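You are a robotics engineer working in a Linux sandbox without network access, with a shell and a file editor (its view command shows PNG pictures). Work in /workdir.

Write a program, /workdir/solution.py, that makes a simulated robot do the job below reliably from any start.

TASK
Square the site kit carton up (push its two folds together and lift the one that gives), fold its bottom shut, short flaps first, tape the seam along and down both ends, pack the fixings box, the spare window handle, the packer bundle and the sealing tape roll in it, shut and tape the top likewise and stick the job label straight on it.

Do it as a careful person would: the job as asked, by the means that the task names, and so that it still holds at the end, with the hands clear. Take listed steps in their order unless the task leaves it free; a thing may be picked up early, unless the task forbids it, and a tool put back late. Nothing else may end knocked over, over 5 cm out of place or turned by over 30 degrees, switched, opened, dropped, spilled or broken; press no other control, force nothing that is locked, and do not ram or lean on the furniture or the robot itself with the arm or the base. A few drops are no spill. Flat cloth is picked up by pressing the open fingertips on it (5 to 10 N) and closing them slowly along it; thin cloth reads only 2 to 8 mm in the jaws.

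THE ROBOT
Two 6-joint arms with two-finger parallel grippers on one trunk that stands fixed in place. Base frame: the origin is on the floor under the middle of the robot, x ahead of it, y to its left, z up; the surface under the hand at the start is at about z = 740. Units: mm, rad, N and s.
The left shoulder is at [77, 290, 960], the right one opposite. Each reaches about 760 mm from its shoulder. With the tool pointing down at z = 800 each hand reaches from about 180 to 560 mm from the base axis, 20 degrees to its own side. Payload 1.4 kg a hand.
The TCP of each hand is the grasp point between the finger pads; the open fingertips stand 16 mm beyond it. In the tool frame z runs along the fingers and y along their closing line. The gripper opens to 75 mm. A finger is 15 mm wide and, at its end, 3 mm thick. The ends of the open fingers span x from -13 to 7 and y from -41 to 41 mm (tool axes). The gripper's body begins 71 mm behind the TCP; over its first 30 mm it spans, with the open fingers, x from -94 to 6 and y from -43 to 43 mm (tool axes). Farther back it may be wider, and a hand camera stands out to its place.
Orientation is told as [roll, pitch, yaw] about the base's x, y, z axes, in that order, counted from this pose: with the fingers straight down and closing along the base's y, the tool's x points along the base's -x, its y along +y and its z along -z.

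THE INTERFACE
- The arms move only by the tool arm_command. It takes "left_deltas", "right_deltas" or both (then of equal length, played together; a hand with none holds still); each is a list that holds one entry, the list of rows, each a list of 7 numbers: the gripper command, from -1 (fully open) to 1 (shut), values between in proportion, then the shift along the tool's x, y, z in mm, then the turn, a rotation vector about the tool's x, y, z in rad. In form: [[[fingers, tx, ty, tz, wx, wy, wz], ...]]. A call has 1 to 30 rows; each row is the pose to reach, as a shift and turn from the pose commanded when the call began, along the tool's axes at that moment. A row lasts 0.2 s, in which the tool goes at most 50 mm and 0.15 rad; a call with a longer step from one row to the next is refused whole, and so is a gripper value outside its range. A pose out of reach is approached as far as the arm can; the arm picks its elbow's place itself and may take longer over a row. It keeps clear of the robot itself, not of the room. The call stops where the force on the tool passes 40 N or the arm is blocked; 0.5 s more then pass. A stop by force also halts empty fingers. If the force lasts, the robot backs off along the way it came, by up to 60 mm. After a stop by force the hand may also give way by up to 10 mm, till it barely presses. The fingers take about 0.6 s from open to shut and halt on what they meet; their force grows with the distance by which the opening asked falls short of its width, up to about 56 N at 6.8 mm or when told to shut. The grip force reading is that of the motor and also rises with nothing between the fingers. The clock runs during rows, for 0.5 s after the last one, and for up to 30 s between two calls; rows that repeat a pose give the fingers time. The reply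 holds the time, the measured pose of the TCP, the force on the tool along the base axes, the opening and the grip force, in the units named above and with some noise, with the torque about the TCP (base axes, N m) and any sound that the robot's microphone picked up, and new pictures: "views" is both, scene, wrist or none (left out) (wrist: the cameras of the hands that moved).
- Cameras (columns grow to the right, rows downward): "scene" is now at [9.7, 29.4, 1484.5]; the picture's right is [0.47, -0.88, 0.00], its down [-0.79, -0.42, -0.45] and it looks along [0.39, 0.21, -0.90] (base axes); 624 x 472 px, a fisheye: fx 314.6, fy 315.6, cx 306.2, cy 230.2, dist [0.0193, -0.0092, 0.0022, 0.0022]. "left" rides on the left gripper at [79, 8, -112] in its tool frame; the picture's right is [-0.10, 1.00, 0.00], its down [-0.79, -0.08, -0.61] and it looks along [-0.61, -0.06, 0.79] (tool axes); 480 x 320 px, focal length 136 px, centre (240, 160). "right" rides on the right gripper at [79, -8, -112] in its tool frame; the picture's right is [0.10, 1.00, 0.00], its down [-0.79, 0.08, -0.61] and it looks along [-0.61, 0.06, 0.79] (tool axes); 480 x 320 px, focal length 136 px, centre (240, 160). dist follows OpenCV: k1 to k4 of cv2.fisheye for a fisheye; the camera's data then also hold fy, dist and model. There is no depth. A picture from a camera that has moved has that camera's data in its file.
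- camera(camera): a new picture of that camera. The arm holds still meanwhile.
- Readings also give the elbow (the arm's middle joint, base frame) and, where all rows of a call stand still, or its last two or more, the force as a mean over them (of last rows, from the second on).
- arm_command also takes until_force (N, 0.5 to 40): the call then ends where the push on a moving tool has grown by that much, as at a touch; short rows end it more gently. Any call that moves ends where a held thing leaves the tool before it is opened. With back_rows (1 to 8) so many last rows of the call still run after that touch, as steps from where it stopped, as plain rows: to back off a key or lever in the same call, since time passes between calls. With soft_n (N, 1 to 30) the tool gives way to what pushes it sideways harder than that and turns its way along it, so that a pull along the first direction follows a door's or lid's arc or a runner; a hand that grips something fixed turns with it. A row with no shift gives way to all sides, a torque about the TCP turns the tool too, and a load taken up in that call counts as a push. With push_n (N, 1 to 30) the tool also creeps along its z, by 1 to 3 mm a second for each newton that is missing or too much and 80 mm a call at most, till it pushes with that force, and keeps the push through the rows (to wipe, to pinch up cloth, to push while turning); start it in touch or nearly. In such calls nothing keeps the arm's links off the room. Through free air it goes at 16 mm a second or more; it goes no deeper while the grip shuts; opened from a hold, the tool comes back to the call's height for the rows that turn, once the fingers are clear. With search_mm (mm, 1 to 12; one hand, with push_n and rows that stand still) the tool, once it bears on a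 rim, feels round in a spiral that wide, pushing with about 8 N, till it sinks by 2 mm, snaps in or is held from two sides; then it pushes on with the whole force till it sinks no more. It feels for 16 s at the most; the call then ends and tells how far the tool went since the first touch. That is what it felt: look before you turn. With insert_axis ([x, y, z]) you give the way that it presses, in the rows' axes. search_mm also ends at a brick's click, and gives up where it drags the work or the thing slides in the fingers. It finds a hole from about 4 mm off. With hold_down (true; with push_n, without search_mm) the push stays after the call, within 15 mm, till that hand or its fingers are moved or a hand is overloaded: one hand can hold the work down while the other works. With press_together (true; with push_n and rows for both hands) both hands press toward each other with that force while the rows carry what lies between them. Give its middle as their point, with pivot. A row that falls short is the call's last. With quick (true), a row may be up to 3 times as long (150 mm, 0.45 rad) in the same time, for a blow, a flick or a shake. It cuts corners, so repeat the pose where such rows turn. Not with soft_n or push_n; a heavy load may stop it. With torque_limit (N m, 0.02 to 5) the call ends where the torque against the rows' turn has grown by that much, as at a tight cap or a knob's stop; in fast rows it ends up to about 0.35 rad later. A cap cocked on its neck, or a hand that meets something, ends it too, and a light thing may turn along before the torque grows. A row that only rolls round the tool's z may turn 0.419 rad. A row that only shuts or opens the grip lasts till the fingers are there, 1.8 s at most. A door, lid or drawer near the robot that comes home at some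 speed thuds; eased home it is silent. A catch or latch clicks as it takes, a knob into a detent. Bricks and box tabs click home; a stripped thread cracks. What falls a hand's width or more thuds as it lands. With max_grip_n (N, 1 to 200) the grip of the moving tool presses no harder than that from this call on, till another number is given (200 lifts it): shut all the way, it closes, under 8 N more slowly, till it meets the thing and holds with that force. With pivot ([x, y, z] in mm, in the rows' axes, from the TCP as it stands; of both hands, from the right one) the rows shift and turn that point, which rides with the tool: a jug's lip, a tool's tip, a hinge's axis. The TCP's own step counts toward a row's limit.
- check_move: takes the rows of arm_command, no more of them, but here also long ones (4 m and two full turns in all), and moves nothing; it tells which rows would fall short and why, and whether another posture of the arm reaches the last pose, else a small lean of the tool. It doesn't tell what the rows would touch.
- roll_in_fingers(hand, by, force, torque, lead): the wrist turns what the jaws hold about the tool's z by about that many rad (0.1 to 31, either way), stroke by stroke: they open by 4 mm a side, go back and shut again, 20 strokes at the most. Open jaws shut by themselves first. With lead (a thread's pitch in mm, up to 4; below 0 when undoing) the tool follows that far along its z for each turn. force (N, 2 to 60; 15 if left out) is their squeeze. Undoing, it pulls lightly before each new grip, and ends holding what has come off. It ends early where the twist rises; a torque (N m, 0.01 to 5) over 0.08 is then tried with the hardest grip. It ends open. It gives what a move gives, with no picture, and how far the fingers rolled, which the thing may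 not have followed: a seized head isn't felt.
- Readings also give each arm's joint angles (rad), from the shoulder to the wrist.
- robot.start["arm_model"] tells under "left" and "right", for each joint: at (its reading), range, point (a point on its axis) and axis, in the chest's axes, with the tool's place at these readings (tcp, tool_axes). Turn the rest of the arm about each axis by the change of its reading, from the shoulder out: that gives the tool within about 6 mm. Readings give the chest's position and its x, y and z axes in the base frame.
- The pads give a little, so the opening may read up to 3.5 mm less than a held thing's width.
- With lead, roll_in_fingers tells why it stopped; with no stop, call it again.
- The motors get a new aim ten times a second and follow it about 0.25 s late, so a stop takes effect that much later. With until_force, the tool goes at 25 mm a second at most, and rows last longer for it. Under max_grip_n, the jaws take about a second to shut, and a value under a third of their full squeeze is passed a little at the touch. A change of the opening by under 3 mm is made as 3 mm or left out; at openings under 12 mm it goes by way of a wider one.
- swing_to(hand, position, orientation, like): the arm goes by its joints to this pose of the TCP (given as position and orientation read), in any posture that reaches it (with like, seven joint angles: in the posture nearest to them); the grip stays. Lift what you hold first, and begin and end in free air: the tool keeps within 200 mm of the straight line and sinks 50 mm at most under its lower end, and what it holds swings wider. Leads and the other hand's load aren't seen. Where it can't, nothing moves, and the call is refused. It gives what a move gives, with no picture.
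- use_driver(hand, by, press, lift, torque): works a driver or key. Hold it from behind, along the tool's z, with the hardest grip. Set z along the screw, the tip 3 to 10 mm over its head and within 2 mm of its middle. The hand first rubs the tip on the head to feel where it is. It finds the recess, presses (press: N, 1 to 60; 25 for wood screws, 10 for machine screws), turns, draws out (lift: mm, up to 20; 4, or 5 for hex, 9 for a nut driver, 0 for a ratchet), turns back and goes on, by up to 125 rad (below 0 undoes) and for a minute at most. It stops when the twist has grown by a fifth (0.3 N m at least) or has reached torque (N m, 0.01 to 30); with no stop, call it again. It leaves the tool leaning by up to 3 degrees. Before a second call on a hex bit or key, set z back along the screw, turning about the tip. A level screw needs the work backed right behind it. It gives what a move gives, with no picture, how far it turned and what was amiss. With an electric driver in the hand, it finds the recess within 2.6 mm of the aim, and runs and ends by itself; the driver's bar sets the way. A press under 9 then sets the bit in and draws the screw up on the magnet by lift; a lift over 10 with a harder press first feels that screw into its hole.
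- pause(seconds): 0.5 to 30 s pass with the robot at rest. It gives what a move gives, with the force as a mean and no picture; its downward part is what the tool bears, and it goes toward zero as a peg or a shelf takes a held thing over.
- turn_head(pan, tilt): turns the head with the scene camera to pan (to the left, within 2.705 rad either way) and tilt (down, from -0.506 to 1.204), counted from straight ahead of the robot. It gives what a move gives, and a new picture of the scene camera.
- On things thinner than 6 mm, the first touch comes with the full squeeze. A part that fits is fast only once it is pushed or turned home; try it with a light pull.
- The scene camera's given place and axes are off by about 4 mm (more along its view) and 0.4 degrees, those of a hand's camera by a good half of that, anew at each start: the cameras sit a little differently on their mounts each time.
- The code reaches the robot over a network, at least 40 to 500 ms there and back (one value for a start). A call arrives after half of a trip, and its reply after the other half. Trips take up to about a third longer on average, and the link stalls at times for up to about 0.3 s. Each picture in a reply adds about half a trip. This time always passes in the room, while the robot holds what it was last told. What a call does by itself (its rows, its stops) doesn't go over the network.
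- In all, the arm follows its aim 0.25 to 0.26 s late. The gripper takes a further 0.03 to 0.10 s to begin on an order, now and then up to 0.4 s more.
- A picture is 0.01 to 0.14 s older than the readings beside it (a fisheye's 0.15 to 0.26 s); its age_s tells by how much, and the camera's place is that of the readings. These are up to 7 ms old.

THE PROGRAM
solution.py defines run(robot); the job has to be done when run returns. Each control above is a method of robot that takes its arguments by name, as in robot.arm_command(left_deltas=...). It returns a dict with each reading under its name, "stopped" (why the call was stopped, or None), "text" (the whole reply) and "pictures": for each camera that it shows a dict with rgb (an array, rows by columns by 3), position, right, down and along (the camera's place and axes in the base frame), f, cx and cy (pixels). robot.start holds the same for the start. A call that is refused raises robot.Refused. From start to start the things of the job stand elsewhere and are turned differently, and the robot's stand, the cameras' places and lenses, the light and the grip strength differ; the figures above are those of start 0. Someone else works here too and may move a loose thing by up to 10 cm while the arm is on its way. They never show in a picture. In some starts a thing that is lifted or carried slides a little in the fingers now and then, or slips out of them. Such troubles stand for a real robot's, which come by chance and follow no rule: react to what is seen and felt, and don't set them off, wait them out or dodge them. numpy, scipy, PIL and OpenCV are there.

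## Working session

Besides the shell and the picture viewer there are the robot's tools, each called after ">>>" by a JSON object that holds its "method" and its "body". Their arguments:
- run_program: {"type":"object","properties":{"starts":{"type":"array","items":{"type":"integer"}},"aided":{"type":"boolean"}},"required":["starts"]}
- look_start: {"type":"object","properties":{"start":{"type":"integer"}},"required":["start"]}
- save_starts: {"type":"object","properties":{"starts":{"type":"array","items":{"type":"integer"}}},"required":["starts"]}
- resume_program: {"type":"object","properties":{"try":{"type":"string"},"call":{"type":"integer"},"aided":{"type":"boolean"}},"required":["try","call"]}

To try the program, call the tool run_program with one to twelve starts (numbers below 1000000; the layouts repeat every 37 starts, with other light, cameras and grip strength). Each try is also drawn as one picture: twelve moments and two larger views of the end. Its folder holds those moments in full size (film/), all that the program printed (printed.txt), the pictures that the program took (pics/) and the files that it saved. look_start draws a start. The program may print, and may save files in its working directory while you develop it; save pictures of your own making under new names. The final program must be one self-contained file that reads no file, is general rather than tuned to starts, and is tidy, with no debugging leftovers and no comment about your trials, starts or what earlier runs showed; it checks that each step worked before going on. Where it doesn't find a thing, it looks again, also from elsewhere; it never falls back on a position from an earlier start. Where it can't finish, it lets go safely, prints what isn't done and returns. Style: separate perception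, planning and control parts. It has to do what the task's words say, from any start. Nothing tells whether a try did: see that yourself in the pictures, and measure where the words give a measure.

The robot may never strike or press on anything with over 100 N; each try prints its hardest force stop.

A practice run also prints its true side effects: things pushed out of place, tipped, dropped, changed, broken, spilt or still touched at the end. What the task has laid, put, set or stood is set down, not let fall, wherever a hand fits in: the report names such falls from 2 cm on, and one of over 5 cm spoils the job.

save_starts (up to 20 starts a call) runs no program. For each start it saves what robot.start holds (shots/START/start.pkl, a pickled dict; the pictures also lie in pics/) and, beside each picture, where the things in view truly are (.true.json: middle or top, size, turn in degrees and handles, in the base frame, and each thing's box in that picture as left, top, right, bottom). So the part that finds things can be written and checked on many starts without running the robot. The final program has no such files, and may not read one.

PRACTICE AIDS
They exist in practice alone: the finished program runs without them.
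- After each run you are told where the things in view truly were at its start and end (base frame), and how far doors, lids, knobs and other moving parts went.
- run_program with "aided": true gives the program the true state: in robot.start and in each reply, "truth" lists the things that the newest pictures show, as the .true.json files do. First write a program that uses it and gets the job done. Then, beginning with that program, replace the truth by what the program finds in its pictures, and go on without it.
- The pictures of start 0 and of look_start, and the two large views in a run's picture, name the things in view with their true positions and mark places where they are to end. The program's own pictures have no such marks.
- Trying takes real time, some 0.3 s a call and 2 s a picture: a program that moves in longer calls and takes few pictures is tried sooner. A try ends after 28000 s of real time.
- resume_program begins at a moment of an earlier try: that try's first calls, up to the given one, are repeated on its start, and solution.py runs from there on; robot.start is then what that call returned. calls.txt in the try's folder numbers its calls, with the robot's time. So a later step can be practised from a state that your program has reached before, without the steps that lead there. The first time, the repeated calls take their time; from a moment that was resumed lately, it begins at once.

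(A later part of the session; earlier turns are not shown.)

```bash
cd /workdir && cat prog/60_control.py
```

```text
# --------------------------------------------------------------------------------------
# Control
# --------------------------------------------------------------------------------------

Load = namedtuple("Load", "weight centre balls")  # what a hand carries, in its tool's axes
NOTHING = Load(0.0, np.zeros(3), np.zeros((0, 4)))
Shortfall = namedtuple("Shortfall", "row why mm rad")


def expect(holds, complaint):
    if not holds:
        raise Trouble(complaint)


def paced(start, goal, step, turn):
    """Rows that take the hands from some poses to others, in steps and turns no longer than these."""
    count = math.ceil(max(max(np.linalg.norm(goal[hand].p - start[hand].p) / step,
                              np.linalg.norm(turn_between(start[hand].R, goal[hand].R)) / turn, 1)
                          for hand in goal))
    return [{hand: blend(start[hand], goal[hand], n / count) for hand in goal} for n in range(1, count + 1)]


def shortfalls(reply):
    found = {hand: re.search(r"row (\d+): ([^;]*); short by ([\d.]+) mm and ([\d.]+) rad", str(reply[key]))
             for hand in SIDE for key in reply if f"{hand} hand out of reach" in key}
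    return {hand: Shortfall(int(match[1]), match[2], float(match[3]), float(match[4]))
            for hand, match in found.items() if match}


def stopped_at(start, goal, short):
    """Where a hand is left on its way from one row to the next."""
    whole = np.linalg.norm(goal.p - start.p) + 200 * np.linalg.norm(turn_between(start.R, goal.R))
    return blend(goal, start, min(1.0, (short.mm + 200 * short.rad) / max(whole, 1.0)))


class Arms:
    """Moves the hands to true poses, making up for their errors and for their softness."""

    def __init__(self, robot):
        self.robot = robot
        self.reply = robot.start
        self.calibration = {hand: Calibration.of(np.zeros(15)) for hand in SIDE}
        self.told = {hand: self.read(hand) for hand in SIDE}
        self.asked = {hand: min(self.opening(hand), WIDE_OPEN) for hand in SIDE}
        self.load = dict.fromkeys(SIDE, NOTHING)
        self.trim = {hand: np.zeros(3) for hand in SIDE}
        self.unsure = set(SIDE)  # hands whose commanded pose is not known exactly
        self.heard = ""

    def read(self, hand):
        turn = Rotation.from_euler("xyz", self.reply[hand + "_orientation"]).as_matrix()
        return Pose(np.array(self.reply[hand + "_position"], float), turn @ TOOL_DOWN)

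    def opening(self, hand):
        return float(self.reply[hand + "_opening"])

    def squeeze(self, hand):
        return float(self.reply[hand + "_gripper_force"])

    def joints(self, hand):
        return inverse(hand, self.read(hand))

    def pose(self, hand):
        return self.calibration[hand].tool(hand, self.joints(hand))

    def tip(self, hand):
        return point(self.pose(hand), *FINGERTIP)

    def on_tool(self, hand):
        return np.vstack([self.load[hand].balls, hand_balls(max(self.opening(hand), 0.0))])

    def balls(self, hand):
        return arm_balls(hand, inverse(hand, self.pose(hand)), self.on_tool(hand))

    def sag(self, hand, pose):
        weight, centre, _ = self.load[hand]
        return give(hand, inverse(hand, pose), point(pose, *centre)) @ (weight * UP)

    def bend(self, hand):
        """How far each joint is from where it is told to be, beyond its sag, in dead bands."""
        return (inverse(hand, self.told[hand]) - self.joints(hand) - self.sag(hand, self.pose(hand))) * 1000 / FRICTION

    def order(self, hand, aim):
        """The pose to command for an aim. If it lay too far off, the arm would count as blocked."""
        q = self.calibration[hand].readings(hand, Pose(aim.pose.p + self.trim[hand], aim.pose.R))
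        bend = give(hand, inverse(hand, aim.pose), aim.point) @ aim.force
        lag = np.linalg.norm(forward(hand, q + bend).p - forward(hand, q).p)
        bend *= min(1.0, (45 + 4.2 * np.linalg.norm(aim.force)) / max(lag, 1.0))
        return forward(hand, within_limits(q + self.sag(hand, aim.pose) + bend))

    def row(self, hand, pose):
        p, R = self.told[hand]
        return [1 - 2 * self.asked[hand] / WIDE_OPEN, *(R.T @ (pose.p - p)).tolist(),
                *turn_between(R, pose.R).tolist()]

    def play(self, rows, **options):
        """A row that falls short ends its call. If that is by little, the rest are played on."""
        while rows:
            rows = [dict(self.told), *(row for last, goal in zip([self.told, *rows], rows)
                                       for row in paced(last, goal, 48.0, 0.145))]
            self.reply = self.robot.arm_command(**options, **{
                hand + "_deltas": [[self.row(hand, row[hand]) for row in rows[1:31]]] for hand in rows[1]})
            self.heard += " " + str(self.reply.get("heard") or "")
            if self.reply["stopped"]:
                self.told, self.unsure = {hand: self.read(hand) for hand in SIDE}, set(SIDE)
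                raise Trouble(self.reply["stopped"])
            shorts = shortfalls(self.reply)
            last = min((short.row for short in shorts.values()), default=len(rows[1:31]))
            self.told.update(rows[last])
            for hand, short in shorts.items():
                note('short',hand,short)
                self.told[hand] = stopped_at(rows[last - 1][hand], rows[last][hand], short)
                self.unsure.add(hand)
            for hand, short in shorts.items():
                expect(short.mm < 20 and short.rad < 0.1, f"the {hand} hand falls short ({short.why})")
            rows = rows[last + 1:]

    def move(self, step=20.0, turn=0.1, stay=0, **paths):
        """Takes each hand through its list of aims, in straight lines and in step with the other."""
        last, rows = self.told, []
        for k in range(max(len(path) for path in paths.values())):
            goal = {hand: self.order(hand, path[min(k, len(path) - 1)]) for hand, path in paths.items()}
            rows += [{hand: reachable(hand, pose) for hand, pose in row.items()}
                     for row in paced(last, goal, step, turn)]
            last = goal
        self.play(rows + rows[-1:] * stay)

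    def reached(self, hand, aim):
        """Where the point of the tool is that the aim is about."""
        return point(self.pose(hand), *aim.pose.R.T @ (aim.point - aim.pose.p))

    def settle(self, hand, aim, tries=4, tolerance=1.5, against=None, step=6.0):
        """Goes to an aim and trims out what friction leaves, but not along the way it pushes."""
        against = unit(aim.force) if aim.force.any() else against
        for _ in range(tries):
            self.move(step, 0.05, 1, **{hand: [aim]})
            miss = aim.point - self.reached(hand, aim)
            if against is not None:
                miss -= (miss @ against) * against
            if np.linalg.norm(miss) < tolerance:
                break
            self.trim[hand] = np.clip(self.trim[hand] + np.clip(0.6 * miss, -6, 6), -25, 25)
        return self.reached(hand, aim)

    def feel(self, hand, aim, way, far, step=4.0):
        """Steps from an aim along a way until the tool, once under way, no longer follows.
        Gives where that is."""
        last, gains = self.reached(hand, aim), []
        for distance in np.arange(8, far + 20, step):
            here = self.settle(hand, aim.shifted(distance * way), 1, 0.0, way)
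            gains.append((here - last) @ way / step)
            if max(gains[-2:]) < 0.3 and max(gains) > 0.6:
                return here
            last = here
        raise Trouble(f"the {hand} hand feels nothing where it should")

    def wait(self, seconds):
        self.reply = self.robot.pause(seconds=seconds)

    def relax(self):
        """Stops pushing, unless a stop has seen to that."""
        self.trim = {hand: np.zeros(3) for hand in SIDE}
        if not self.reply["stopped"]:
            with contextlib.suppress(Trouble):
                self.move(8.0, **{hand: [Aim(self.pose(hand))] for hand in SIDE})

    def back_off(self, hand):
        """Draws a hand back along its fingers and a little up, as far as it can go."""
        p, R = self.pose(hand)
        with contextlib.suppress(Trouble):
            self.move(8.0, **{hand: [Aim(Pose(p + up * UP - back * R[:, 2], R)) for up, back in ((15, 5), (20, 45))]})

    def fingers(self, force=200.0, **openings):
        if any(abs(self.asked[hand] - opening) > 1 for hand, opening in openings.items()):
            self.asked.update(openings)
            self.play([{hand: self.told[hand] for hand in openings}] * 7, max_grip_n=force)

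    def travel(self, hand, goal, boxes):
        """Goes by the joints to a pose, keeping clear of the boxes and of the other arm."""
        room = functools.partial(leeways, hand, on_tool=self.on_tool(hand), boxes=boxes,
                                 other_arm=self.balls(OTHER[hand]), load=self.load[hand])
        self.trim[hand] = np.zeros(3)
        if hand in self.unsure or np.abs(self.bend(hand)).max() > 3.5:
            note('resync',hand,self.bend(hand))
            with contextlib.suppress(self.robot.Refused):
                self.swing(hand, self.pose(hand))
        here = within_limits(inverse(hand, self.pose(hand)))
        ways = (route(hand, here, within_limits(inverse(hand, goal)), room, margin) for margin in (30.0, 18.0, 10.0))
        way = next(filter(None, ways), None)
        expect(way, f"the {hand} hand finds no free way")
        path = []
        for q in way:
            count = int(np.abs(q - here).max() / 0.11) + 2
            shares = [*np.linspace(0, 1, count + 1)[1:-1], 1 - 0.4 / count, 1]
            path += [Aim(forward(hand, here + (q - here) * share)) for share in shares]
            here = q
        self.move(25.0 if self.load[hand].weight else 45.0, 0.14, 1, **{hand: path})

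    def swing(self, hand, goal):
        """Lets the robot find the way, which also makes the commanded pose known exactly."""
        pose = self.order(hand, Aim(goal))
        self.reply = self.robot.swing_to(
            hand=hand, position=pose.p.tolist(), like=np.insert(inverse(hand, pose), 2, 0.0).tolist(),
            orientation=Rotation.from_matrix(pose.R @ TOOL_DOWN).as_euler("xyz").tolist())
        self.told[hand] = pose
        self.unsure.discard(hand)

    def at_rest(self, hand):
        return np.linalg.norm(self.pose(hand).p - resting(hand).p) < 40

    def rest(self, boxes, hands=tuple(SIDE)):
        for hand in hands:
            if not self.at_rest(hand):
                self.travel(hand, resting(hand), boxes)


class Eyes:
    """Takes pictures, with the cameras' places set right."""

    AHEAD = -0.12

    def __init__(self, robot, arms):
        self.robot, self.arms = robot, arms
        self.tints, self.pan, self.head_error, self.bench = {}, None, BASE, None

    def take(self, name):
        data = self.robot.camera(camera=name)["pictures"][name]
        camera = Camera.of(data)
        balls = np.vstack([self.arms.balls(hand) for hand in SIDE])
        given = camera.pose
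        if name in SIDE:
            camera.pose = compose(compose(self.arms.pose(name), seen_from(self.arms.read(name), given)),
                                  self.arms.calibration[name].mount)
        away = np.linalg.norm(balls[:, :3] - camera.pose.p, axis=1) > balls[:, 3] + 60
        picture = Picture(data["rgb"], camera, balls[away], self.tints.get(name), self.bench)
        self.tints[name] = picture.tint
        return picture, given

    def wrist(self, hand):
        return self.take(hand)[0]

    def sighting(self, hand):
        picture, given = self.take(hand)
        return picture, self.arms.joints(hand), seen_from(self.arms.read(hand), given)

    def head(self, pan=AHEAD):
        if pan != self.pan:
            self.robot.turn_head(pan=pan, tilt=1.05)
            self.pan = pan
        picture, given = self.take("scene")
        picture.camera = picture.camera.at(compose(given, self.head_error))
        return picture

    def find_bench(self):
        """Finds the bench, and by it the head camera's error."""
        self.head_error, self.bench = BASE, None
        for pan in (self.AHEAD, -0.5, 0.3):
            picture = self.head(pan)
            given = picture.camera.pose
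            bench, fit = fit_bench(picture)
            if fits(fit):
                self.head_error, self.bench = seen_from(given, picture.camera.pose), bench
                return bench
        raise Trouble("the bench is not seen")
```

```bash
cd /workdir && sed -n 1,90p prog/65_skills.py; sed -n 258,380p prog/65_skills.py
```

```text
class Skills:
    """The motions that touch things. Each begins with the hands at its first aims, in free air."""

    def __init__(self, arms):
        self.arms = arms

    def miss(self, paths):
        """How far the worse hand is from the end of its path."""
        return max(np.linalg.norm(self.arms.reached(hand, path[-1]) - path[-1].point)
                   for hand, path in paths.items())

    def follow(self, paths, step=6.0, stay=0):
        self.arms.move(step, 0.06, stay, **paths)
        note('follow',{h:(self.arms.reached(h,p[-1])-p[-1].point).round().tolist() for h,p in paths.items()})
        return self.miss(paths)

    def holds(self, hand):
        return self.arms.asked[hand] == 0 and self.arms.opening(hand) > 9

    def grip(self, hand, thing, grasp):
        arms, grip, pose = self.arms, GRIPS[thing.kind], compose(thing.frame, grasp)
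        for height, tries in ((50, 1), (43, 1), (36, 1), (22, 1), (10, 1), (0, 2)):
            over = arms.settle(hand, Aim(above(pose, height)), tries, tries - 1.0, step=8)[2] - pose.p[2] - height
            expect(height > 10 or over < 11, f"the fingers land on the {thing.kind.name}")
        arms.fingers(grip.force, **{hand: 0.0})
        note('grip',thing.kind.name,arms.opening(hand),arms.pose(hand).p-pose.p)
        expect(self.holds(hand) and arms.opening(hand) < grip.width + 12 + 10 * lean_of(grasp),
               f"the {thing.kind.name} is not in the jaws")
        arms.load[hand] = Load(grip.weight, balance_point(thing.kind, grasp), carried(thing, grasp))

    def lift(self, hand, height):
        pose = self.arms.pose(hand)
        self.arms.move(6.0, stay=1, **{hand: [Aim(raised(pose, 15))]})
        self.arms.move(12.0, stay=1, **{hand: [Aim(above(pose, height))]})

    def slide(self, hand, thing, grasp, spot):
        """Moves a gripped thing along the bench, which bears half of its weight."""
        arms = self.arms
        arms.load[hand] = arms.load[hand]._replace(weight=arms.load[hand].weight / 2)
        path = [Aim(compose(pose_of(between(thing.spot, spot, share)), grasp)) for share in np.linspace(0, 1, 9)]
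        self.follow({hand: path}, 8, 1)
        arms.settle(hand, path[-1], 6, 4.0, UP)
        arms.load[hand] = NOTHING
        arms.trim[hand] = np.zeros(3)
        arms.move(4.0, stay=1, **{hand: [Aim(arms.pose(hand))]})
        arms.fingers(**{hand: jaws_for(thing.kind, grasp)})
        arms.move(10.0, **{hand: [Aim(above(arms.pose(hand), HOVER))]})

    def lower(self, hand, pose, height):
        """Lowers a held thing to a pose and hands its weight over. Gives how far it stays above."""
        arms, load = self.arms, self.arms.load[hand]
        arms.settle(hand, Aim(above(pose, height)), 3)
        arms.trim[hand][2] = 0.0
        arms.settle(hand, Aim(raised(pose, 12)), 2, step=10, against=UP)
        arms.load[hand] = load._replace(weight=0.0)
        for down in (1, 3, 6):
            over = arms.settle(hand, Aim(pose, -down * UP), 1, step=4)[2] - pose.p[2]
            if over < 3:
                break
        else:
            arms.move(4.0, stay=1, **{hand: [Aim(raised(pose, over))]})
        arms.load[hand] = load
        return over

    def set_down(self, hand, pose, height, aside=(0, 0, 0)):
        """From a height above the pose, and a step aside each time that something is in the way."""
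        arms = self.arms
        for n, leeway in enumerate((14, 14, 44)):
            place = Pose(pose.p + n * np.array(aside), pose.R)
            if self.lower(hand, place, height) < leeway:
                break
            note('caught',arms.pose(hand).p-pose.p)
        else:
            arms.move(10.0, **{hand: [Aim(above(place, height)), Aim(lofted(hand, above(place, height)))]})
            raise Trouble(f"what the {hand} hand holds does not go down")
        note('set',arms.opening(hand),arms.pose(hand).p-pose.p)
        self.let_go(hand, 8 if height > HOVER else 18)
        arms.move(10.0, **{hand: [Aim(above(place, height))]})

    def let_go(self, hand, by):
        """Opens the jaws a little, and again if the thing has turned and jams between them."""
        for _ in range(3):
            self.arms.fingers(**{hand: min(self.arms.opening(hand) + by, WIDE_OPEN)})
            if self.arms.squeeze(hand) < 2.5:
                break
        self.arms.load[hand] = NOTHING

    def drag(self, drag):
        def paths(spots, up=0.0, down=0.0):
            return {press.hand: [pressing_on(press, spot, up, down) for spot in spots] for press in drag.presses}
        self.arms.fingers(**{pinch.hand: 8.0})
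        self.follow({pinch.hand: [pinching(pinch, target, *LABEL_LAY[-1], back=55)]}, 3)


class Taping:
    """Runs the gun's roller over a carton. Where its faces are is felt with the gun itself."""

    END, TOP = TO_END + ROLLER_RADIUS, CARD + ROLLER_RADIUS  # where the roller's middle runs
    PRESS = 7.0
    YIELD = 1.25  # how far the roller reads to be past a wall, in mm for each newton of the push

    def __init__(self, arms, carton):
        self.arms, self.carton = arms, carton
        self.error, self.sunk = np.zeros(3), 0.0

    def aim(self, x, y, z, slope, force=NO_FORCE):
        return with_roller(self.carton, self.error + (x, y, self.TOP + z), slope, force)

    def go(self, x, z, slope, force=NO_FORCE, y=0.0, tries=1):
        aim = self.aim(x, y, z, slope, force)
        here = self.arms.settle("right", aim, tries, 2.0 if tries > 1 else 0.0)
        miss = (here - aim.point) @ rim(self.carton).R
        note('tape',np.array([x,y,z,slope]),force,'miss',rim(self.carton).R.T@(here-aim.point),self.arms.reply.get('heard') or '')
        return miss

    def feel(self, x, z, slope, way, y=0.0, gap=20.0):
        """Finds the face that the roller should meet at a place, coming along a way."""
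        start, R = np.array([x, y, z]) - gap * way, rim(self.carton).R
        self.go(start[0], start[2], slope, y=start[1], tries=3)
        met = self.arms.feel("right", self.aim(*start, slope), R @ way, gap + 25)
        error = (met - self.aim(x, y, z, slope).point) @ R @ way
        note('felt',way,error)
        self.error += error * way

    def lean(self, x, z, slope, way, forces):
        for force in forces:
            self.go(x, z, slope, force * way)

    def find_carton(self, boxes):
        slope, side = slope_at_side(self.carton), -TO_SIDE - ROLLER[2]
        self.arms.travel("right", (self.aim(80, side - 30, 20, slope) if slope else self.aim(85, 0, 45, 85)).pose, boxes)
        if slope:
            self.feel(80, -40, slope, Y, side, 25)
            self.error -= 2 * Y
            self.go(80, -40, slope, y=side - 20)
            self.go(80, 30, slope, y=side - 20)
        self.feel(85, 0, 85, -UP)
        self.go(85, 15, 85)
        self.go(self.END + 25, 15, 85)
        self.feel(self.END, -60, 88, -X, gap=25)

    def up_the_far_end(self):
        for press in (self.PRESS, self.PRESS + 2):
            self.arms.heard = ""
            self.lean(self.END, -60, 88, -X, (2, 4.5, press))
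            for z in (-50, -40, -32, -25, -20):
                miss = self.go(self.END, z, 88, -press * X)
            self.error[0] += miss[0] + self.YIELD * press
            self.go(self.END, -20, 88, -3 * X)
            if "rip" in self.arms.heard:
                return
            self.go(self.END, -20, 88)
            self.go(self.END + 12, -60, 88, tries=2)
        raise Trouble("the tape does not take hold")

    def over_the_far_edge(self):
        """The roller has to bear close to the edge, and starts again farther in if it runs off."""
        def bears(x, press):
            ahead, _, up = self.go(x, 0, 85, press * np.array([-0.06, 0, -1]))
            return x + ahead < self.END - 13 and up > -8

        self.go(self.END + 4, 4, 86)
        for x in self.END - np.array([22, 27, 33]):
            self.go(x, 4, 85, tries=4)
            if all(bears(x, press) for press in (2, 4, 5.5, self.PRESS)):
                return self.along_the_seam((36, 50))
            self.arms.trim["right"] = np.zeros(3)
            self.go(self.END + 6, 0, 85)
            self.go(self.END + 6, 14, 85)
        raise Trouble("the roller runs off the carton's edge")

    def along_the_seam(self, distances=(70, 95, 120, 145, 170, 195, 209, 218, 225)):
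        """Gives how far the roller has dropped over the near edge, if it got there early."""
        sunk = []
        for x in self.END - np.array(distances):
            sunk.append(self.go(x, 0, seam_slope(x), -self.PRESS * UP)[2])
            if x < 50 - self.END and sunk[-1] < sunk[-2] - 10:
                self.sunk = sunk[-2]
                return sunk[-2] - sunk[-1]
        self.sunk = sunk[-1]
        return 0.0

    def down_the_near_end(self, dropped):
        slope, first = seam_slope(-self.END), -np.clip(dropped, 20, 40)
        self.error[2] += self.sunk
        if not dropped:
            self.lean(self.END - 225, 0, slope, -UP, (3, 0))
            self.go(-self.END - 11, 2, slope)
        self.feel(-self.END, first, slope, X)
        self.lean(-self.END, first - 1, slope, X, (1.5, 3, 5, self.PRESS))
        for z in np.linspace(first, -60, 5)[1:]:
            self.go(-self.END, z, slope, self.PRESS * X)

    def cut(self):
        """Tilts the blade into the tape."""
        self.arms.heard = ""
        for slope in range(48, 74, 5):
            self.go(-self.END, -60, slope, 5 * X)
            if "snap" in self.arms.heard:
                break
        self.lean(-self.END, -60, slope, X, (2, 0))
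        self.go(-self.END - 30, -50, 50)
        with contextlib.suppress(Trouble):
            self.go(-self.END - 30, -50, 50, y=-70)
        return "snap" in self.arms.heard
```

```bash
cd /workdir && cat prog/70_job.py
```

```text
# --------------------------------------------------------------------------------------
# The job
# --------------------------------------------------------------------------------------

Held = namedtuple("Held", "thing grasp")  # the thing as it lay before it was picked up


class Workshop:
    """Keeps track of the things, and handles them: it looks, plans, moves and checks."""

    def __init__(self, robot):
        self.arms = Arms(robot)
        self.eyes = Eyes(robot, self.arms)
        self.skills = Skills(self.arms)
        self.bench = None
        self.things = {}  # what lies or stands on the bench, by name
        self.held = {}  # by hand
        self.maybe = []  # what else the carton may have become
        self.lost = []  # things that have slipped or been moved, and are yet to be found
        self.doubted = None  # what last seemed moved; if a clear view finds it unmoved, that counts
        self.homes = {}  # where each thing was first picked up, by name
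        self.shunned = []  # spots of the carton at which the present step has kept going wrong
        self.packed = []

    @property
    def plan(self):
        return Planner(self.bench, self.things, self.shunned)

    def others(self, *names):
        return [thing for name, thing in self.things.items() if name not in names]

    def boxes(self):
        """What the arms keep clear of on their ways."""
        boxes, carton = boxes_of(self.others()) + bench_top(), self.things["carton"]
        if carton.kind is UPRIGHT and any(held.thing.kind in CONTENTS for held in self.held.values()):
            boxes += [box._replace(centre=box.centre + HEADROOM * UP) for box in carton.boxes()]
        return boxes

    def seek(self, expected, picture, anywhere=False):
        """Finds a thing: as it should be, near there, in other shapes, anywhere on the bench, and
        with the head turned. The farther it has to go, the less it asks of the fit."""
        def tries():
            if not anywhere:
                yield 0.78, find(picture, expected, others, 0)
                yield 0.76, find(picture, shapes, others, 130, kind in GRIPS)
            for pan, enough in ((None, 0.62), (0.3, 0.5), (-0.6, 0.5)):
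                yield enough, find(self.eyes.head(pan) if pan else picture, middle, others, 660, True)

        kind, best = expected[0].kind, Choice(0.0, None)
        shapes = expected if anywhere else expected + reshaped(expected[-1])
        others = self.others(kind.name)
        middle = [thing.moved(thing.spot._replace(x=self.bench.spot.x - 80, y=self.bench.spot.y))
                  for thing in shapes]
        for enough, found in tries():
            best = found if found.merit > best.merit + 0.05 else best
            if best.merit >= enough - 0.15 * (kind in GRIPS):
                break
        if best.option is None:
            raise Unseen(kind.name)
        return best.option

    def survey(self):
        for hand in SIDE:
            self.arms.swing(hand, resting(hand))
        self.bench = self.eyes.find_bench()
        picture = self.eyes.head()
        back = Thing(LEAFLET, self.bench.spot._replace(x=self.bench.spot.x + BENCH_DEPTH / 3))
        self.things[LEAFLET.name] = search(picture, back, [], 250, LEAFLET.yaws)[0]
        for kind in (LYING, GUN, FEEDER, *CONTENTS):
            unplaced = Thing(kind, self.bench.spot, (2.0,) if kind is LYING else ())
            self.things[kind.name] = self.seek([unplaced], picture, anywhere=True)
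        if slots_favour(picture, self.things["carton"]) < 0:
            self.things["carton"] = turned_round(self.things["carton"])

    def calibrate(self):
        for hand in SIDE:
            sightings = []
            for pose in viewpoints(hand):
                self.arms.travel(hand, pose, self.boxes())
                sightings.append(self.eyes.sighting(hand))
            self.arms.rest(self.boxes())
            calibration, fit = fit_hand(hand, sightings, [self.bench, *self.others()])
            note('cal',hand,fit.support,fit.points,fit.values[:6]*1000,fit.values[6:9])
            expect(fit.support > 0.4, f"the {hand} hand's pictures do not agree with the head's")
            self.arms.calibration[hand] = calibration

    def look(self, name="carton"):
        """Finds one thing for sure and the others as far as they show, with the arms out of sight."""
        self.arms.rest(self.boxes())
        picture = self.eyes.head()
        expected = [self.things["carton"], *self.maybe]
        carton = self.seek(expected, picture)
        if carton.kind is LYING and (is_flat(carton) or is_square(carton)) and all(
                abs(wrap(carton.spot.yaw - thing.spot.yaw)) > 90 for thing in expected):
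            carton = turned_round(carton)
        self.things["carton"], self.maybe = carton, []
        for thing in self.lost[:]:
            with contextlib.suppress(Unseen):
                self.find_again(thing, picture)
                self.lost.remove(thing)
        if any(thing.kind.name == name for thing in self.lost):
            raise Unseen(name)
        for thing in self.others("carton", LEAFLET.name):
            others = self.others(thing.kind.name)
            found, fit = refine([picture], thing, others)
            if thing.kind.name == name:
                found = self.seek([thing], picture)
            elif fit.points < 30 or fit.support < 0.6:
                found = fit.points >= 30 and find(picture, [thing], others, 130, True).option
            self.things[thing.kind.name] = found or thing
        note('look',[(n[:4],np.array(t.spot).round().tolist()) for n,t in self.things.items()])
        return self.things.get(name)

    def find_again(self, thing, picture):
        """A thing that was lost over the open carton and doesn't lie beside it is in it."""
        carton = self.things["carton"]
        if carton.kind is UPRIGHT and thing.kind in CONTENTS and gap_on_bench(*(
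                each.boxes()[0] for each in (carton, thing))) < 0:
            beside = find(picture, [thing], self.others(thing.kind.name), 220, True)
            if beside.merit < 0.65:
                self.packed.append(thing.kind)
                return
        self.things[thing.kind.name] = self.seek([thing], picture)

    def confirm(self, thing, hand=None):
        """Checks that a thing has not been moved while the hands came. With a hand's camera,
        it gives the thing as that hand has to meet it."""
        others = self.others(thing.kind.name)
        if hand:
            found, fit = refine([self.eyes.wrist(hand)], thing, others)
            note('confirm',thing.kind.name,hand,np.array(found.spot)-thing.spot,fit.support,fit.points)
            if fits(fit) and apart(found.spot, thing.spot) < 18:
                return found
        cleared = self.doubted and self.doubted.kind is thing.kind and near(self.doubted.spot, thing.spot, 3, 2)
        if not cleared and (has_moved(self.eyes.head(), thing, others)
                            or hand and fit.support < 0.3 and fit.points > 30):
            self.doubted = thing
            if thing.kind.name != "carton":
                self.lost.append(thing)
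            raise Trouble(f"the {thing.kind.name} has been moved")
        return thing

    def track(self, carton, leeway=0.0):
        """Where the carton is that the hands hold shut, if it is seen to have slid by over a leeway."""
        picture, shut = self.eyes.head(), [carton._replace(angles=SHUT)]
        found = first_good((find(picture, shut, self.others("carton"), radius) for radius in (0, 50)), 0.7)
        if found.merit > 0.7 and not near(found.option.spot, carton.spot, leeway, leeway / 3):
            note('slid',np.array(found.option.spot)-carton.spot)
            self.things["carton"] = carton = carton.moved(found.option.spot)
        return carton

    def approach(self, aims, opening=0.0):
        self.arms.fingers(**dict.fromkeys(aims, opening))
        for hand, aim in aims.items():
            self.arms.travel(hand, aim.pose, self.boxes())

    def take(self, hand, thing, grasp):
        self.approach({hand: Aim(above(compose(thing.frame, grasp), HOVER))}, jaws_for(thing.kind, grasp))
        seen = self.confirm(thing, hand)
        self.homes.setdefault(thing.kind.name, thing.spot)
        self.skills.grip(hand, seen, grasp)
        return seen

    def pick(self, hand, thing, grasp):
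        self.held[hand] = Held(self.take(hand, thing, grasp), grasp)
        del self.things[thing.kind.name]
        self.skills.lift(hand, HOVER)
        expect(self.skills.holds(hand), f"the {thing.kind.name} has slipped")

    def put(self, hand, target):
        thing, grasp = self.held[hand]
        pose = compose(target, grasp)
        self.arms.travel(hand, above(pose, 45), self.boxes())
        self.skills.set_down(hand, pose, 45)
        self.things[thing.kind.name] = thing.moved(spot_of(target))
        del self.held[hand]

    def move_thing(self, way):
        """Carries out a drag or a transfer."""
        name = way.thing.kind.name
        if isinstance(way, Drag):
            self.approach({press.hand: pressing_on(press, way.thing.spot, 40) for press in way.presses})
            self.confirm(way.thing)
            self.things[name] = way.thing.moved(way.spot)
            self.maybe = [way.thing] if name == "carton" else []
            self.skills.drag(way)
        elif is_slid(way.thing.kind, way.grasp):
            gun = self.take(way.hand, way.thing, way.grasp)
            self.things[name] = gun.moved(spot_of(way.target))
            self.skills.slide(way.hand, gun, way.grasp, spot_of(way.target))
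        else:
            self.pick(way.hand, way.thing, way.grasp)
            self.put(way.hand, way.target)

    def shift(self, choice):
        hold, landed = choice.option_or("no hold is found for the carton")
        note('shift',choice.merit,np.array(landed.spot),hold[-2:])
        carton = self.things["carton"]
        if isinstance(hold, FlapHold):
            self.approach({"left": by_the_flap(hold, 0, 55)}, 44.0)
        else:
            self.approach({hand: beside(hand, hold) for hand in SIDE})
        self.confirm(carton)
        self.things["carton"], self.maybe = landed, [carton]
        if isinstance(hold, FlapHold):
            self.skills.move_by_the_flap(hold)
        else:
            self.skills.shift(hold)

    def bring(self, spot_for):
        """Carries the standing carton until it is where a planner's method wants it.
        After a near miss it aims off by as much."""
        aimed = None
        for _ in range(5):
            carton = self.look()
            spot = spot_for(self.plan, carton)
            if spot == carton.spot:
                return carton
            if aimed and near(carton.spot, aimed, 20, 7) and near(carton.spot, spot, 20, 7):
                spot = Spot(*np.add(spot, aimed) - carton.spot)
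            self.shift(self.plan.carry(carton, spot))
            aimed = self.things["carton"].spot
        raise Trouble("the carton does not get to its place")

    def withdraw(self):
        """Stops pushing, puts back what the hands hold, and takes them clear of wherever the carton may be."""
        self.arms.relax()
        if self.held:
            self.arms.wait(2.5)  # jaws that have lost a thing take a while to shut
        boxes = boxes_of(self.others() + self.maybe)
        for hand in list(self.held):
            if not self.skills.holds(hand):
                thing, grasp = self.held.pop(hand)
                self.arms.load[hand] = NOTHING
                self.lost.append(thing.moved(spot_of(compose(self.arms.pose(hand), seen_from(grasp, BASE)))))
        for hand in SIDE:
            if hand not in self.held and 1 < self.arms.opening(hand) and self.arms.asked[hand] == 0:
                self.skills.let_go(hand, 20)
            if gap_to_boxes(self.arms.balls(hand), boxes) < 12:
                self.arms.back_off(hand)
        for hand in sorted(SIDE, key=self.held.__contains__):
            if hand in self.held:
                self.put(hand, self.held[hand].thing.frame)
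            self.arms.rest(self.boxes() + boxes_of(self.maybe), [hand])


class Job(Workshop):
    """The steps of the job. Each starts from what it sees, so that it can be tried again."""

    def __init__(self, robot):
        super().__init__(robot)
        self.pinch = None  # how the label is held

    def prepare(self):
        self.survey()
        self.calibrate()

    def make_room(self):
        for _ in range(10):
            self.look()
            way = self.plan.clearing()
            if way is None:
                return
            self.move_thing(way)

    def square(self):
        for _ in range(10):
            lying = self.look()
            spot = self.plan.squaring_spot(lying) if lying.kind is LYING else lying.spot
            if spot != lying.spot:
                self.move_thing(self.plan.drag(lying, spot).option_or("the carton can't be dragged"))
            elif is_square(lying):
                return lying
            else:
                self.approach({hand: before_fold(hand, lying) for hand in SIDE})
                self.confirm(lying)
                self.things["carton"], self.maybe = lying._replace(angles=(90.0,)), [lying]
                self.skills.open_up(lying)
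        raise Trouble("the carton does not stay square")

    def turn_bottom_up(self):
        for _ in range(4):
            carton = self.square()
            if carton.kind is UPSIDE_DOWN:
                return
            self.shift(self.plan.stand_up(carton))
        raise Trouble("the carton does not stand up")

    def turn_upright(self):
        for _ in range(7):
            carton = self.look()
            if carton.kind is UPRIGHT:
                return
            self.shift(self.plan.tip_upright(carton) if carton.kind is ON_END else self.plan.tip_on_end(carton))
        raise Trouble("the carton does not turn over")

    def fold_short_flaps(self):
        carton = self.bring(Planner.folding_spot)
        self.approach({hand: on_short_flap(hand, carton, 0, gap=22) for hand in SIDE})
        carton = self.confirm(carton)
        self.maybe = [carton._replace(angles=(85.0, 85.0, *carton.angles[2:]))]
        angles = np.linspace(0, OVERBEND[carton.kind], 13)
        expect(self.skills.bend_flaps(on_short_flap, carton, angles, 30), "the short flaps do not go down")
        self.things["carton"] = self.maybe.pop()

    def crease(self, carton, side):
        def start():
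            return carton.angles[2 if side > 0 else 3]

        crease = self.plan.crease(carton, side).option_or("a long flap is out of reach")
        self.approach({crease.hand: creasing(crease, carton, start(), 55)}, 44.0)
        carton = self.confirm(carton)
        rests = (CREASE_REST, carton.angles[3]) if side > 0 else (carton.angles[2], CREASE_REST)
        self.things["carton"] = carton._replace(angles=(*carton.angles[:2], *rests))
        self.skills.crease(crease, carton, start())

    def fold_long_flaps(self):
        if min(self.look().angles[:2]) < 70:
            self.fold_short_flaps()
        carton = self.bring(Planner.taping_spot)
        for side in uncreased(carton):
            self.crease(carton, side)
            carton = self.look()
        start = min(carton.angles[2:])
        self.approach({hand: on_long_flap(hand, carton, start, gap=25) for hand in SIDE})
        carton = self.confirm(carton)
        if not self.skills.bend_flaps(on_long_flap, carton, np.linspace(start, 90, 7), 10):
            self.things["carton"] = carton._replace(angles=(60.0, 60.0, *carton.angles[2:]))
            raise Trouble("the long flaps do not go down")
        self.things["carton"] = carton._replace(angles=(88.0, 88.0, LONG_FLAP_REST, LONG_FLAP_REST))

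    def lay_gun_to_hand(self):
        for enough in (0.8, 0.5, 0.5, 0.2):
            gun = self.look(GUN.name)
            if self.plan.to_hand(gun) > enough:
                return gun
            self.move_thing(self.plan.gun_to_hand().option_or("the tape gun is out of reach"))
        raise Trouble("the tape gun can't be laid to hand")

    def taped(self):
        carton = self.look()
        seam, end = tape_share(self.eyes.head(), carton)
        note('taped',seam,end,np.array(carton.angles))
        return min(carton.angles) > 75 and seam > 0.8 and end > 0.5

    def tape(self):
        if not self.taped():
            self.run_the_gun_over()
            self.withdraw()
            expect(self.taped(), "the tape does not lie along the seam and down the end")

    def run_the_gun_over(self):
        if min(self.things["carton"].angles) < 38:
            self.fold_long_flaps()
        self.lay_gun_to_hand()
        carton = self.bring(Planner.taping_spot)
        self.pick("right", self.things[GUN.name], TAPING_GRASP)
        self.approach({"left": astride_seam(carton, 70)}, WIDE_OPEN)
        carton = self.confirm(carton)
        expect(self.skills.hold_shut(carton, astride_seam) < 20, "the flaps do not stay down")
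        carton = self.track(carton)
        taping = Taping(self.arms, carton)
        taping.find_carton(self.boxes())
        taping.up_the_far_end()
        taping.over_the_far_edge()
        self.skills.follow({"left": [astride_seam(carton, 0), astride_seam(carton, 35)]})
        self.arms.fingers(left=0.0)
        self.skills.follow({"left": [beside_seam(carton, 45)]}, 12)
        self.skills.hold_shut(carton, beside_seam)
        taping.carton = carton = self.track(carton, 8)
        taping.down_the_near_end(taping.along_the_seam())
        self.things["carton"], self.maybe = carton._replace(angles=SHUT), [carton]
        expect(taping.cut(), "the tape is not cut")
        self.skills.follow({"left": [beside_seam(carton), beside_seam(carton, 50)]})
        self.arms.rest(self.boxes(), ["left"])

    def get_at(self, kind):
        """Slides the carton aside to move a thing that it may hide or crowd, and back again."""
        self.bring(Planner.spot_aside)
        thing = self.look(kind.name)
        self.move_thing(self.plan.storing(thing).option_or(f"the {kind.name} is out of reach"))
        self.bring(Planner.packing_spot)

    def put_in(self, way):
        carton, kind, height = self.things["carton"], way.thing.kind, OVER_FLAPS - way.target.p[2]
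        self.pick(way.hand, way.thing, way.grasp)
        self.arms.travel(way.hand, lofted(way.hand, above(compose(way.target, way.grasp), height)), self.boxes())
        frame, berth = self.confirm(carton).frame, seen_from(carton.frame, way.target)
        self.skills.set_down(way.hand, compose(compose(frame, berth), way.grasp), height,
                             BERTHS[kind].aside * frame.R[:, 1])
        del self.held[way.hand]
        self.packed.append(kind)

    def pack(self, kind):
        if not self.packed:
            self.bring(Planner.packing_spot)
        for _ in range(4):
            way = None
            with contextlib.suppress(Unseen):
                way = self.look(kind.name) and self.plan.packing(kind)
            if kind in self.packed:
                return
            if way is None:
                self.get_at(kind)
            elif way.target.p[2] == TABLE:
                self.move_thing(way)
            else:
                return self.put_in(way)
        raise Trouble(f"the {kind.name} can't be brought into reach")

    def put_gun_back(self):
        for leeway in (28, 34, 38, 42):
            gun = self.look(GUN.name)
            if near(gun.spot, self.homes[GUN.name], leeway, 0.58 * leeway):
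                return
            self.move_thing(self.plan.gun_home(self.homes[GUN.name]).option_or("the tape gun's place is out of reach"))
        raise Trouble("the tape gun is not back in its place")

    def take_label(self):
        carton = self.bring(Planner.labelling_spot)
        pinch = self.plan.labelling(carton).option_or("the label is out of reach")
        feeder = self.look(FEEDER.name)
        self.approach({pinch.hand: pinching(pinch, label_frame(feeder), *LABEL_PEEL[0], back=50)}, 32.0)
        frame = label_frame(self.confirm(feeder))
        self.skills.peel_label(pinch, frame)
        self.approach({pinch.hand: pinching(pinch, compose(rim(carton), pinch.place), *LABEL_LAY[0])})
        left_behind = find_label(self.eyes.head(), frame)[1]
        note('feeder',left_behind.support,left_behind.points)
        expect(left_behind.points < 20 or left_behind.support < 0.6, "the label has stayed on its feeder")
        self.pinch = pinch

    def lay_label(self):
        """The other hand presses the label's far part on before the fingers let its end go."""
        pinch, carton = self.pinch, self.things["carton"]
        if self.arms.asked[pinch.hand] > 0:
            return
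        if self.arms.at_rest(pinch.hand):
            carton = self.look()
            self.approach({pinch.hand: pinching(pinch, compose(rim(carton), pinch.place), *LABEL_LAY[0])})
        target, other = compose(rim(self.confirm(carton)), pinch.place), OTHER[pinch.hand]
        for way in LABEL_LAY:
            self.arms.settle(pinch.hand, pinching(pinch, target, *way), 2, step=4)
        self.approach({other: on_label(other, carton, target, 35, 50)})
        self.skills.press_label(other, carton, target, 35)
        self.skills.let_label_go(pinch, target)
        self.skills.follow({other: [on_label(other, carton, target, 35, 50)]})

    def label_on(self, carton):
        target = compose(rim(carton), self.pinch.place)
        label, fit = find_label(self.eyes.head(), target)
        note('label',np.array(label.spot)-spot_of(target),fit.support,fit.points)
        expect(fits(fit), "the label is not seen on the carton")
        return pose_of(label.spot, target.p[2])

    def press_label_on(self):
        carton, hand = self.look(), OTHER[self.pinch.hand]
        label = self.label_on(carton)
        self.approach({hand: on_label(hand, carton, label, 48, 50)})
        for x in range(48, -49, -16):
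            self.skills.press_label(hand, carton, label, x)
            self.skills.follow({hand: [on_label(hand, carton, label, x, 22)]})
        carton = self.look()
        skew = wrap(spot_of(self.label_on(carton)).yaw - carton.spot.yaw, 180)
        if abs(skew) > 6:
            print(f"The label has stuck {abs(skew):.0f} degrees askew.")

    def steps(self):
        shutting = (("fold the {} short flaps", self.fold_short_flaps),
                    ("fold the {} long flaps", self.fold_long_flaps), ("tape the {}", self.tape))
        return [("find the things", self.prepare),
                ("make room", self.make_room),
                ("square the carton up", self.square),
                ("turn its bottom up", self.turn_bottom_up),
                *((what.format("bottom"), step) for what, step in shutting),
                ("turn it upright", self.turn_upright),
                *(("pack the " + kind.name, functools.partial(self.pack, kind)) for kind in CONTENTS),
                *((what.format("top"), step) for what, step in shutting),
                ("take the label", self.take_label),
                ("lay it on the carton", self.lay_label),
                ("press it on", self.press_label_on),
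                ("put the tape gun back", self.put_gun_back)]

    def attempt(self, step, patience=4):
        """Runs a step, and after a trouble takes the hands clear and runs it again, with the carton
        elsewhere if an arm is hindered twice. What has only slipped is picked up again more often."""
        def mentions(pattern):
            return sum(bool(re.search(pattern, trouble)) for trouble in troubles)

        troubles, self.shunned = [], []
        while True:
            try:
                if troubles:
                    self.withdraw()
                return step()
            except (Trouble, self.arms.robot.Refused) as trouble:
                say('TROUBLE',trouble)
                troubles.append(str(trouble))
                if len(troubles) - 0.6 * mentions("left the tool|has slipped") > patience:
                    raise Trouble(troubles[-1]) from None
                if mentions("free way|falls short|blocked|force|reach|no hold|feels nothing") > 1:
                    self.shunned += [self.things["carton"].spot] if "carton" in self.things else []

    def leave(self):
        """Leaves an unfinished job as tidy as it can be left."""
        for step in (self.withdraw, self.put_gun_back) if GUN.name in self.homes else (self.withdraw,):
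                self.attempt(step, 1)


def run(robot):
    job = Job(robot)
    steps = job.steps()
    for n, (_, step) in enumerate(steps):
        try:
            job.attempt(step)
        except Exception as trouble:
            job.leave()
            print(f"Stopped because {trouble}. Not done:", "; ".join(name for name, _ in steps[n:]))
            return
    print("The carton is packed, taped and labelled.")
```

```bash
cd /workdir && cat runs/096*/printed.txt | tail -30; grep -v find runs/093_start563/notes.txt | awk -F'[# ]' '$2>=755 && $2<=800' | cut -c1-170; cat prog/20_arm.py
```

```text
trim [-10.   -0.9   5.6]
start |  | roller [ -4.7  -5.  -18.6] F [2.1, -1.1, -6.1] lag [-22.9  18.   43.8] dq [0.03, -0.04, -0.03, -0.02, -0.08, 0.07] 
row 0 |  | roller [ -4.2  -4.5 -15.3] F [3.7, -0.1, -5.7] lag [-20.9  16.4  45.2] dq [0.02, -0.05, -0.03, -0.03, -0.07, 0.06] 
row 1 |  | roller [ -4.8  -2.3 -12.1] F [-0.1, -1.6, -5.3] lag [-18.5  14.2  46.9] dq [0.02, -0.05, -0.03, -0.03, -0.06, 0.04] 
row 2 |  | roller [-9.7  0.8 -5.6] F [2.1, 0.8, -3.7] lag [-11.8   8.8  45. ] dq [0.01, -0.04, -0.03, -0.04, -0.05, 0.02] 
row 3 |  | roller [-10.1   1.3  -5. ] F [1.2, 0.0, -4.6] lag [-9.3  7.3 49.4] dq [0.01, -0.05, -0.03, -0.04, -0.04, 0.01] 
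row 4 |  | roller [-10.5   0.5  -3.5] F [-2.4, -2.4, -5.6] lag [-6.9  6.4 52.7] dq [0.01, -0.05, -0.03, -0.05, -0.03, 0.0] 
row 5 |  | roller [-11.   -0.5  -0.7] F [4.2, 2.0, -3.9] lag [-3.8  5.3 54.8] dq [0.01, -0.05, -0.03, -0.06, -0.02, -0.0] 
row 6 |  | roller [-10.7  -1.2  -0.9] F [0.9, 0.5, -5.3] lag [-1.6  4.  59.8] dq [0.0, -0.05, -0.04, -0.07, -0.02, -0.01] 
row 7 |  | roller [-7.4 -0.9  2.9] F [4.2, 2.3, -3.6] lag [-0.5  3.1 60.5] dq [0.0, -0.05, -0.03, -0.08, -0.01, -0.02] 
row 8 | stopped in row 1 (right hand): the arm was blocked;  | roller [ -9.6 -12.9  -8.8] F [0.4, -0.3, -1.0] lag [ 0.7  6.7 78. ] dq [0.01, -0.06, -0.04, -0.12, -0.02, -0.02] 
#720 ended after 14 exp
#763 felt [-0. -0. -1.] 7.34
#764 tape [85.  0. 15. 85.] [0. 0. 0.] miss [ -2.9  -4.2 -14.4] 
#765 tape [150.5   0.   15.   85. ] [0. 0. 0.] miss [-5.8 -3.6  4.5] 
#768 tape [150.5   0.  -60.   88. ] [0. 0. 0.] miss [ 0.7 -0.1 -0.1] 
#776 felt [-1. -0. -0.] -3.60
#777 tape [125.5   0.  -60.   88. ] [-2. -0. -0.] miss [-1.6  1.   5.2] 
#778 tape [125.5   0.  -60.   88. ] [-4.5 -0.  -0. ] miss [-4.7  1.9  4.8] rip
#779 tape [125.5   0.  -60.   88. ] [-7. -0. -0.] miss [-8.6  3.1  4.6] 
#780 tape [125.5   0.  -50.   88. ] [-7. -0. -0.] miss [-8.5  2.9 -4.7] 
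#781 tape [125.5   0.  -40.   88. ] [-7. -0. -0.] miss [ -9.2  -1.5 -13.2] 
#782 tape [125.5   0.  -32.   88. ] [-7. -0. -0.] miss [ -9.3  -3.3 -11.2] rip
#784 tape [125.5   0.  -25.   88. ] [-7. -0. -0.] miss [-9.2 -3.6 -5.7] rip
#785 tape [125.5   0.  -20.   88. ] [-7. -0. -0.] miss [-8.9 -3.6 -2.2] 
#786 tape [125.5   0.  -20.   88. ] [-3. -0. -0.] miss [-4.6 -4.9  1.2] 
#787 TROUBLE stopped in row 10 (right hand): the arm was blocked; the commanded pose is now the measured one
#790 resync left [ 0.5 -1.6  1.4 -4.   1.1  1.2]
#792 resync right [-0.4  0.3 -0.1  5.3  0.9 -1.7]
#800 set 21.90 [-8.6  0.2  1.4]
# --------------------------------------------------------------------------------------
# Model of the robot
# --------------------------------------------------------------------------------------

SIDE = {"left": 1.0, "right": -1.0}
OTHER = {"left": "right", "right": "left"}
LIMITS = np.array([[-2.583, 3.019], [-1.536, 2.059], [0.45, 3.054],
                   [-1.536, 1.536], [0.035, 3.107], [-2.059, 2.059]])
STIFFNESS = np.array([80.0, 80.0, 80.0, 10.0, 10.0, 10.0])  # N m per rad
UPPER_ARM, FOREARM, ELBOW_OFFSET, WRIST_LINK = 264.0, 245.0, 60.0, 74.0
STRAIGHT = math.atan2(ELBOW_OFFSET, FOREARM)  # the elbow's angle in a straight arm
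WRIST_TO_TCP = np.array([44.0, 0.0, 166.3])
FINGERTIP = np.array([-3.0, 0.0, 16.0])
WIDE_OPEN = 75.0
FRICTION = np.array([10.0, 22.0, 20.0, 18.0, 14.0, 10.0])  # the joints' dead bands, in mrad


def shoulder(hand):
    return np.array([60.0, 300.0 * SIDE[hand], 960.0])


def inverse(hand, pose):
    """Joint angles for a pose; the elbow's angle passes its limit if the pose is too far off."""
    x, z = pose.R[:, 0], pose.R[:, 2]
    wrist = pose.p - pose.R @ WRIST_TO_TCP - shoulder(hand)
    swing = math.atan2(wrist[1], wrist[0])
    out = np.array([math.cos(swing), math.sin(swing), 0.0])
    aside = math.asin(max(-1.0, min(1.0, z[1] * out[0] - z[0] * out[1])))
    pitch = math.atan2(-z[2], z @ out)
    if pitch < -2:
        pitch += 2 * math.pi
    r = math.hypot(wrist[0], wrist[1]) - 20.0 - WRIST_LINK * math.cos(pitch)
    h = wrist[2] + WRIST_LINK * math.sin(pitch)
    a, b = UPPER_ARM, math.hypot(FOREARM, ELBOW_OFFSET)
    d = min(max(math.hypot(r, h), 20.0), a + b - 0.01)
    lift = math.atan2(r, h) - math.acos((a * a + d * d - b * b) / (2 * a * d))
    elbow = STRAIGHT + math.pi - math.acos((a * a + b * b - d * d) / (2 * a * b))
    flex = pitch - (lift + elbow - math.pi / 2)
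    elbow -= max(0.0, math.hypot(r, h) - d) / 200
    unrolled = -math.sin(pitch) * out - math.cos(pitch) * UP
    roll = math.atan2(cross(unrolled, x) @ z, unrolled @ x)
    s = SIDE[hand]
    return np.array([-s * swing, lift, elbow, flex, math.pi / 2 + s * aside, -s * roll])


def chain(hand, q):
    """The tool's pose, and a point on and the direction of each joint's axis."""
    s = SIDE[hand]
    out = np.array([math.cos(q[0]), -s * math.sin(q[0]), 0.0])
    across = np.array([-out[1], out[0], 0.0])

    def way(pitch):
        return math.cos(pitch) * out - math.sin(pitch) * UP

    fore = q[1] + q[2] - math.pi / 2
    pitch, aside, roll = fore + q[3], s * (q[4] - math.pi / 2), -s * q[5]
    root = shoulder(hand) + 20.0 * out
    elbow = root + UPPER_ARM * way(q[1] - math.pi / 2)
    flexor = elbow + FOREARM * way(fore) + ELBOW_OFFSET * way(fore - math.pi / 2)
    wrist = flexor + WRIST_LINK * way(pitch)
    z = math.cos(aside) * way(pitch) + math.sin(aside) * across
    unrolled = way(pitch + math.pi / 2)
    x = math.cos(roll) * unrolled + math.sin(roll) * cross(z, unrolled)
    R = np.array([x, cross(z, x), z]).T
    points = np.array([shoulder(hand), root, elbow, flexor, wrist, wrist])
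    axes = np.array([-s * UP, across, across, across, -s * unrolled, -s * z])
    return Pose(wrist + R @ WRIST_TO_TCP, R), points, axes


def resting(hand):
    return Pose(np.array([130.0, 570.0 * SIDE[hand], 1010.0]), about_z(75 * SIDE[hand]) @ TOOL_DOWN)


def forward(hand, q):
    return chain(hand, q)[0]


def wrist_reach(hand, q):
    """How far the wrist is from the shoulder's upright axis, at which the arm would flip round."""
    return apart(chain(hand, q)[1][4], shoulder(hand))


def joint_margin(q):
    return float(np.minimum(q - LIMITS[:, 0], LIMITS[:, 1] - q).min())


def ease(q):
    """1 or more if the joints are well within their limits and the arm has some reach to spare."""
    spare = 64.5 * ((q[2] - STRAIGHT) ** 2 - (LIMITS[2, 0] - STRAIGHT) ** 2)
    return min(joint_margin(q) / 0.15, spare / 12)


def within_limits(q):
    """An elbow that is too straight is bent in such a way that the hand only draws back."""
    bend = max(LIMITS[2, 0] + 0.015 - max(q[2], STRAIGHT), 0.0)
    return np.clip(q - bend / 2 * np.array([0, 1, 0, 1, 0, 0]), LIMITS[:, 0] + 0.015, LIMITS[:, 1] - 0.015)


def reachable(hand, pose):
    """The pose itself, or a near one that keeps inside the joints' limits."""
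    q = inverse(hand, pose)
    return pose if joint_margin(q) > 0.01 else forward(hand, within_limits(q))


def give(hand, q, at):
    """How far each joint gives way, per newton along each axis, when the tool pushes at a point."""
    _, points, axes = chain(hand, q)
    return np.cross(axes, at - points) / 1000 / STIFFNESS[:, None]


def droop(hand, q, weight, centre):
    """How far the tool sinks under a weight that acts at a point in its axes."""
    pose = forward(hand, q)
    return np.linalg.norm(forward(hand, q + give(hand, q, point(pose, *centre)) @ (weight * UP)).p - pose.p)


class Calibration(namedtuple("Calibration", "joints shift mount")):
    """What has to be added to an arm's joint readings, to its place and to its camera's pose."""

    SPREAD = np.array([0.03] * 6 + [6.0, 5.0, 3.0] + [2.0] * 3 + [0.004] * 3)

    @classmethod
    def of(cls, values):
        return cls(values[:6], values[6:9], Pose(values[9:12], rotation(values[12:])))

    def tool(self, hand, q):
        p, R = forward(hand, q + self.joints)
        return Pose(p + self.shift, R)

    def readings(self, hand, pose):
        return inverse(hand, Pose(pose.p - self.shift, pose.R)) - self.joints


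FINGER_BALLS = np.array([(-3, 1, 11, 5), (-8, 2, 4, 6), (1, 2, 2, 5), (-13, 3, -8, 9), (-2, 3, -9, 8),
                         (-22, 5, -22, 12), (-6, 5, -23, 11), (-42, 8, -38, 15), (-10, 8, -42, 15),
                         (-70, 8, -56, 14)], float)
PALM_BALLS = np.array([(x, y, -80, 22) for x in (-16, -44, -72) for y in (-21, 21)]
                      + [(-44, 0, z, 31) for z in (-115, -140, -165)]
                      + [(x, 0, -113 - x / 12, 7) for x in range(0, 70, 11)] + [(90, 0, -120, 16)],
                      float)


def hand_balls(opening):
    finger = FINGER_BALLS + [0, opening / 2, 0, 0]
    return np.vstack([finger, finger * [1, -1, 1, 1], PALM_BALLS])


def carried_by(pose, balls):
    return np.hstack([pose.p + balls[:, :3] @ pose.R.T, balls[:, 3:]])


def arm_balls(hand, q, on_tool):
    """Balls that fill the arm, after those that ride on its tool."""
    pose, (_, root, elbow, flexor, wrist, _), axes = chain(hand, q)
    back, link = SIDE[hand] * axes[4], unit(wrist - flexor)
    offset = cross(unit(flexor - elbow), axes[1])
    balls = [(*wrist + back * d - link * e, r)
             for d, e, r in ((35, 0, 32), (60, 0, 31), (60, 35, 28), (35, 60, 30), (0, 74, 40))]
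    balls += [(*elbow + (flexor - elbow) * t + offset * 30 * (1 - t), r)
              for t, r in zip(np.linspace(0, 0.85, 7), (58, 52, 42, 36, 34, 34, 34))]
    balls += [(*root + (elbow - root) * t, r)
              for t, r in zip(np.linspace(0.2, 0.85, 5), (45, 42, 42, 45, 52))]
    return np.vstack([carried_by(pose, on_tool), balls])


BASE = Pose(np.zeros(3), np.eye(3))
TRUNK = [block(BASE, (-80, -420, 860), (160, 420, 895)),
         block(BASE, (-80, -50, 890), (5, 50, 1550)),
         *(block(BASE, (-80, 245 * s, 790), (178, 420 * s, 900)) for s in SIDE.values())]


def gap_to_body(hand, balls):
    """Of an arm's balls from the trunk, and of its hand and wrist from its own shoulder."""
    joint = np.array([[*shoulder(hand) + 18 * X, 68.0]])
    return min(gap_to_boxes(balls[:-10], TRUNK), gap_between_balls(balls[:-12], joint))
```

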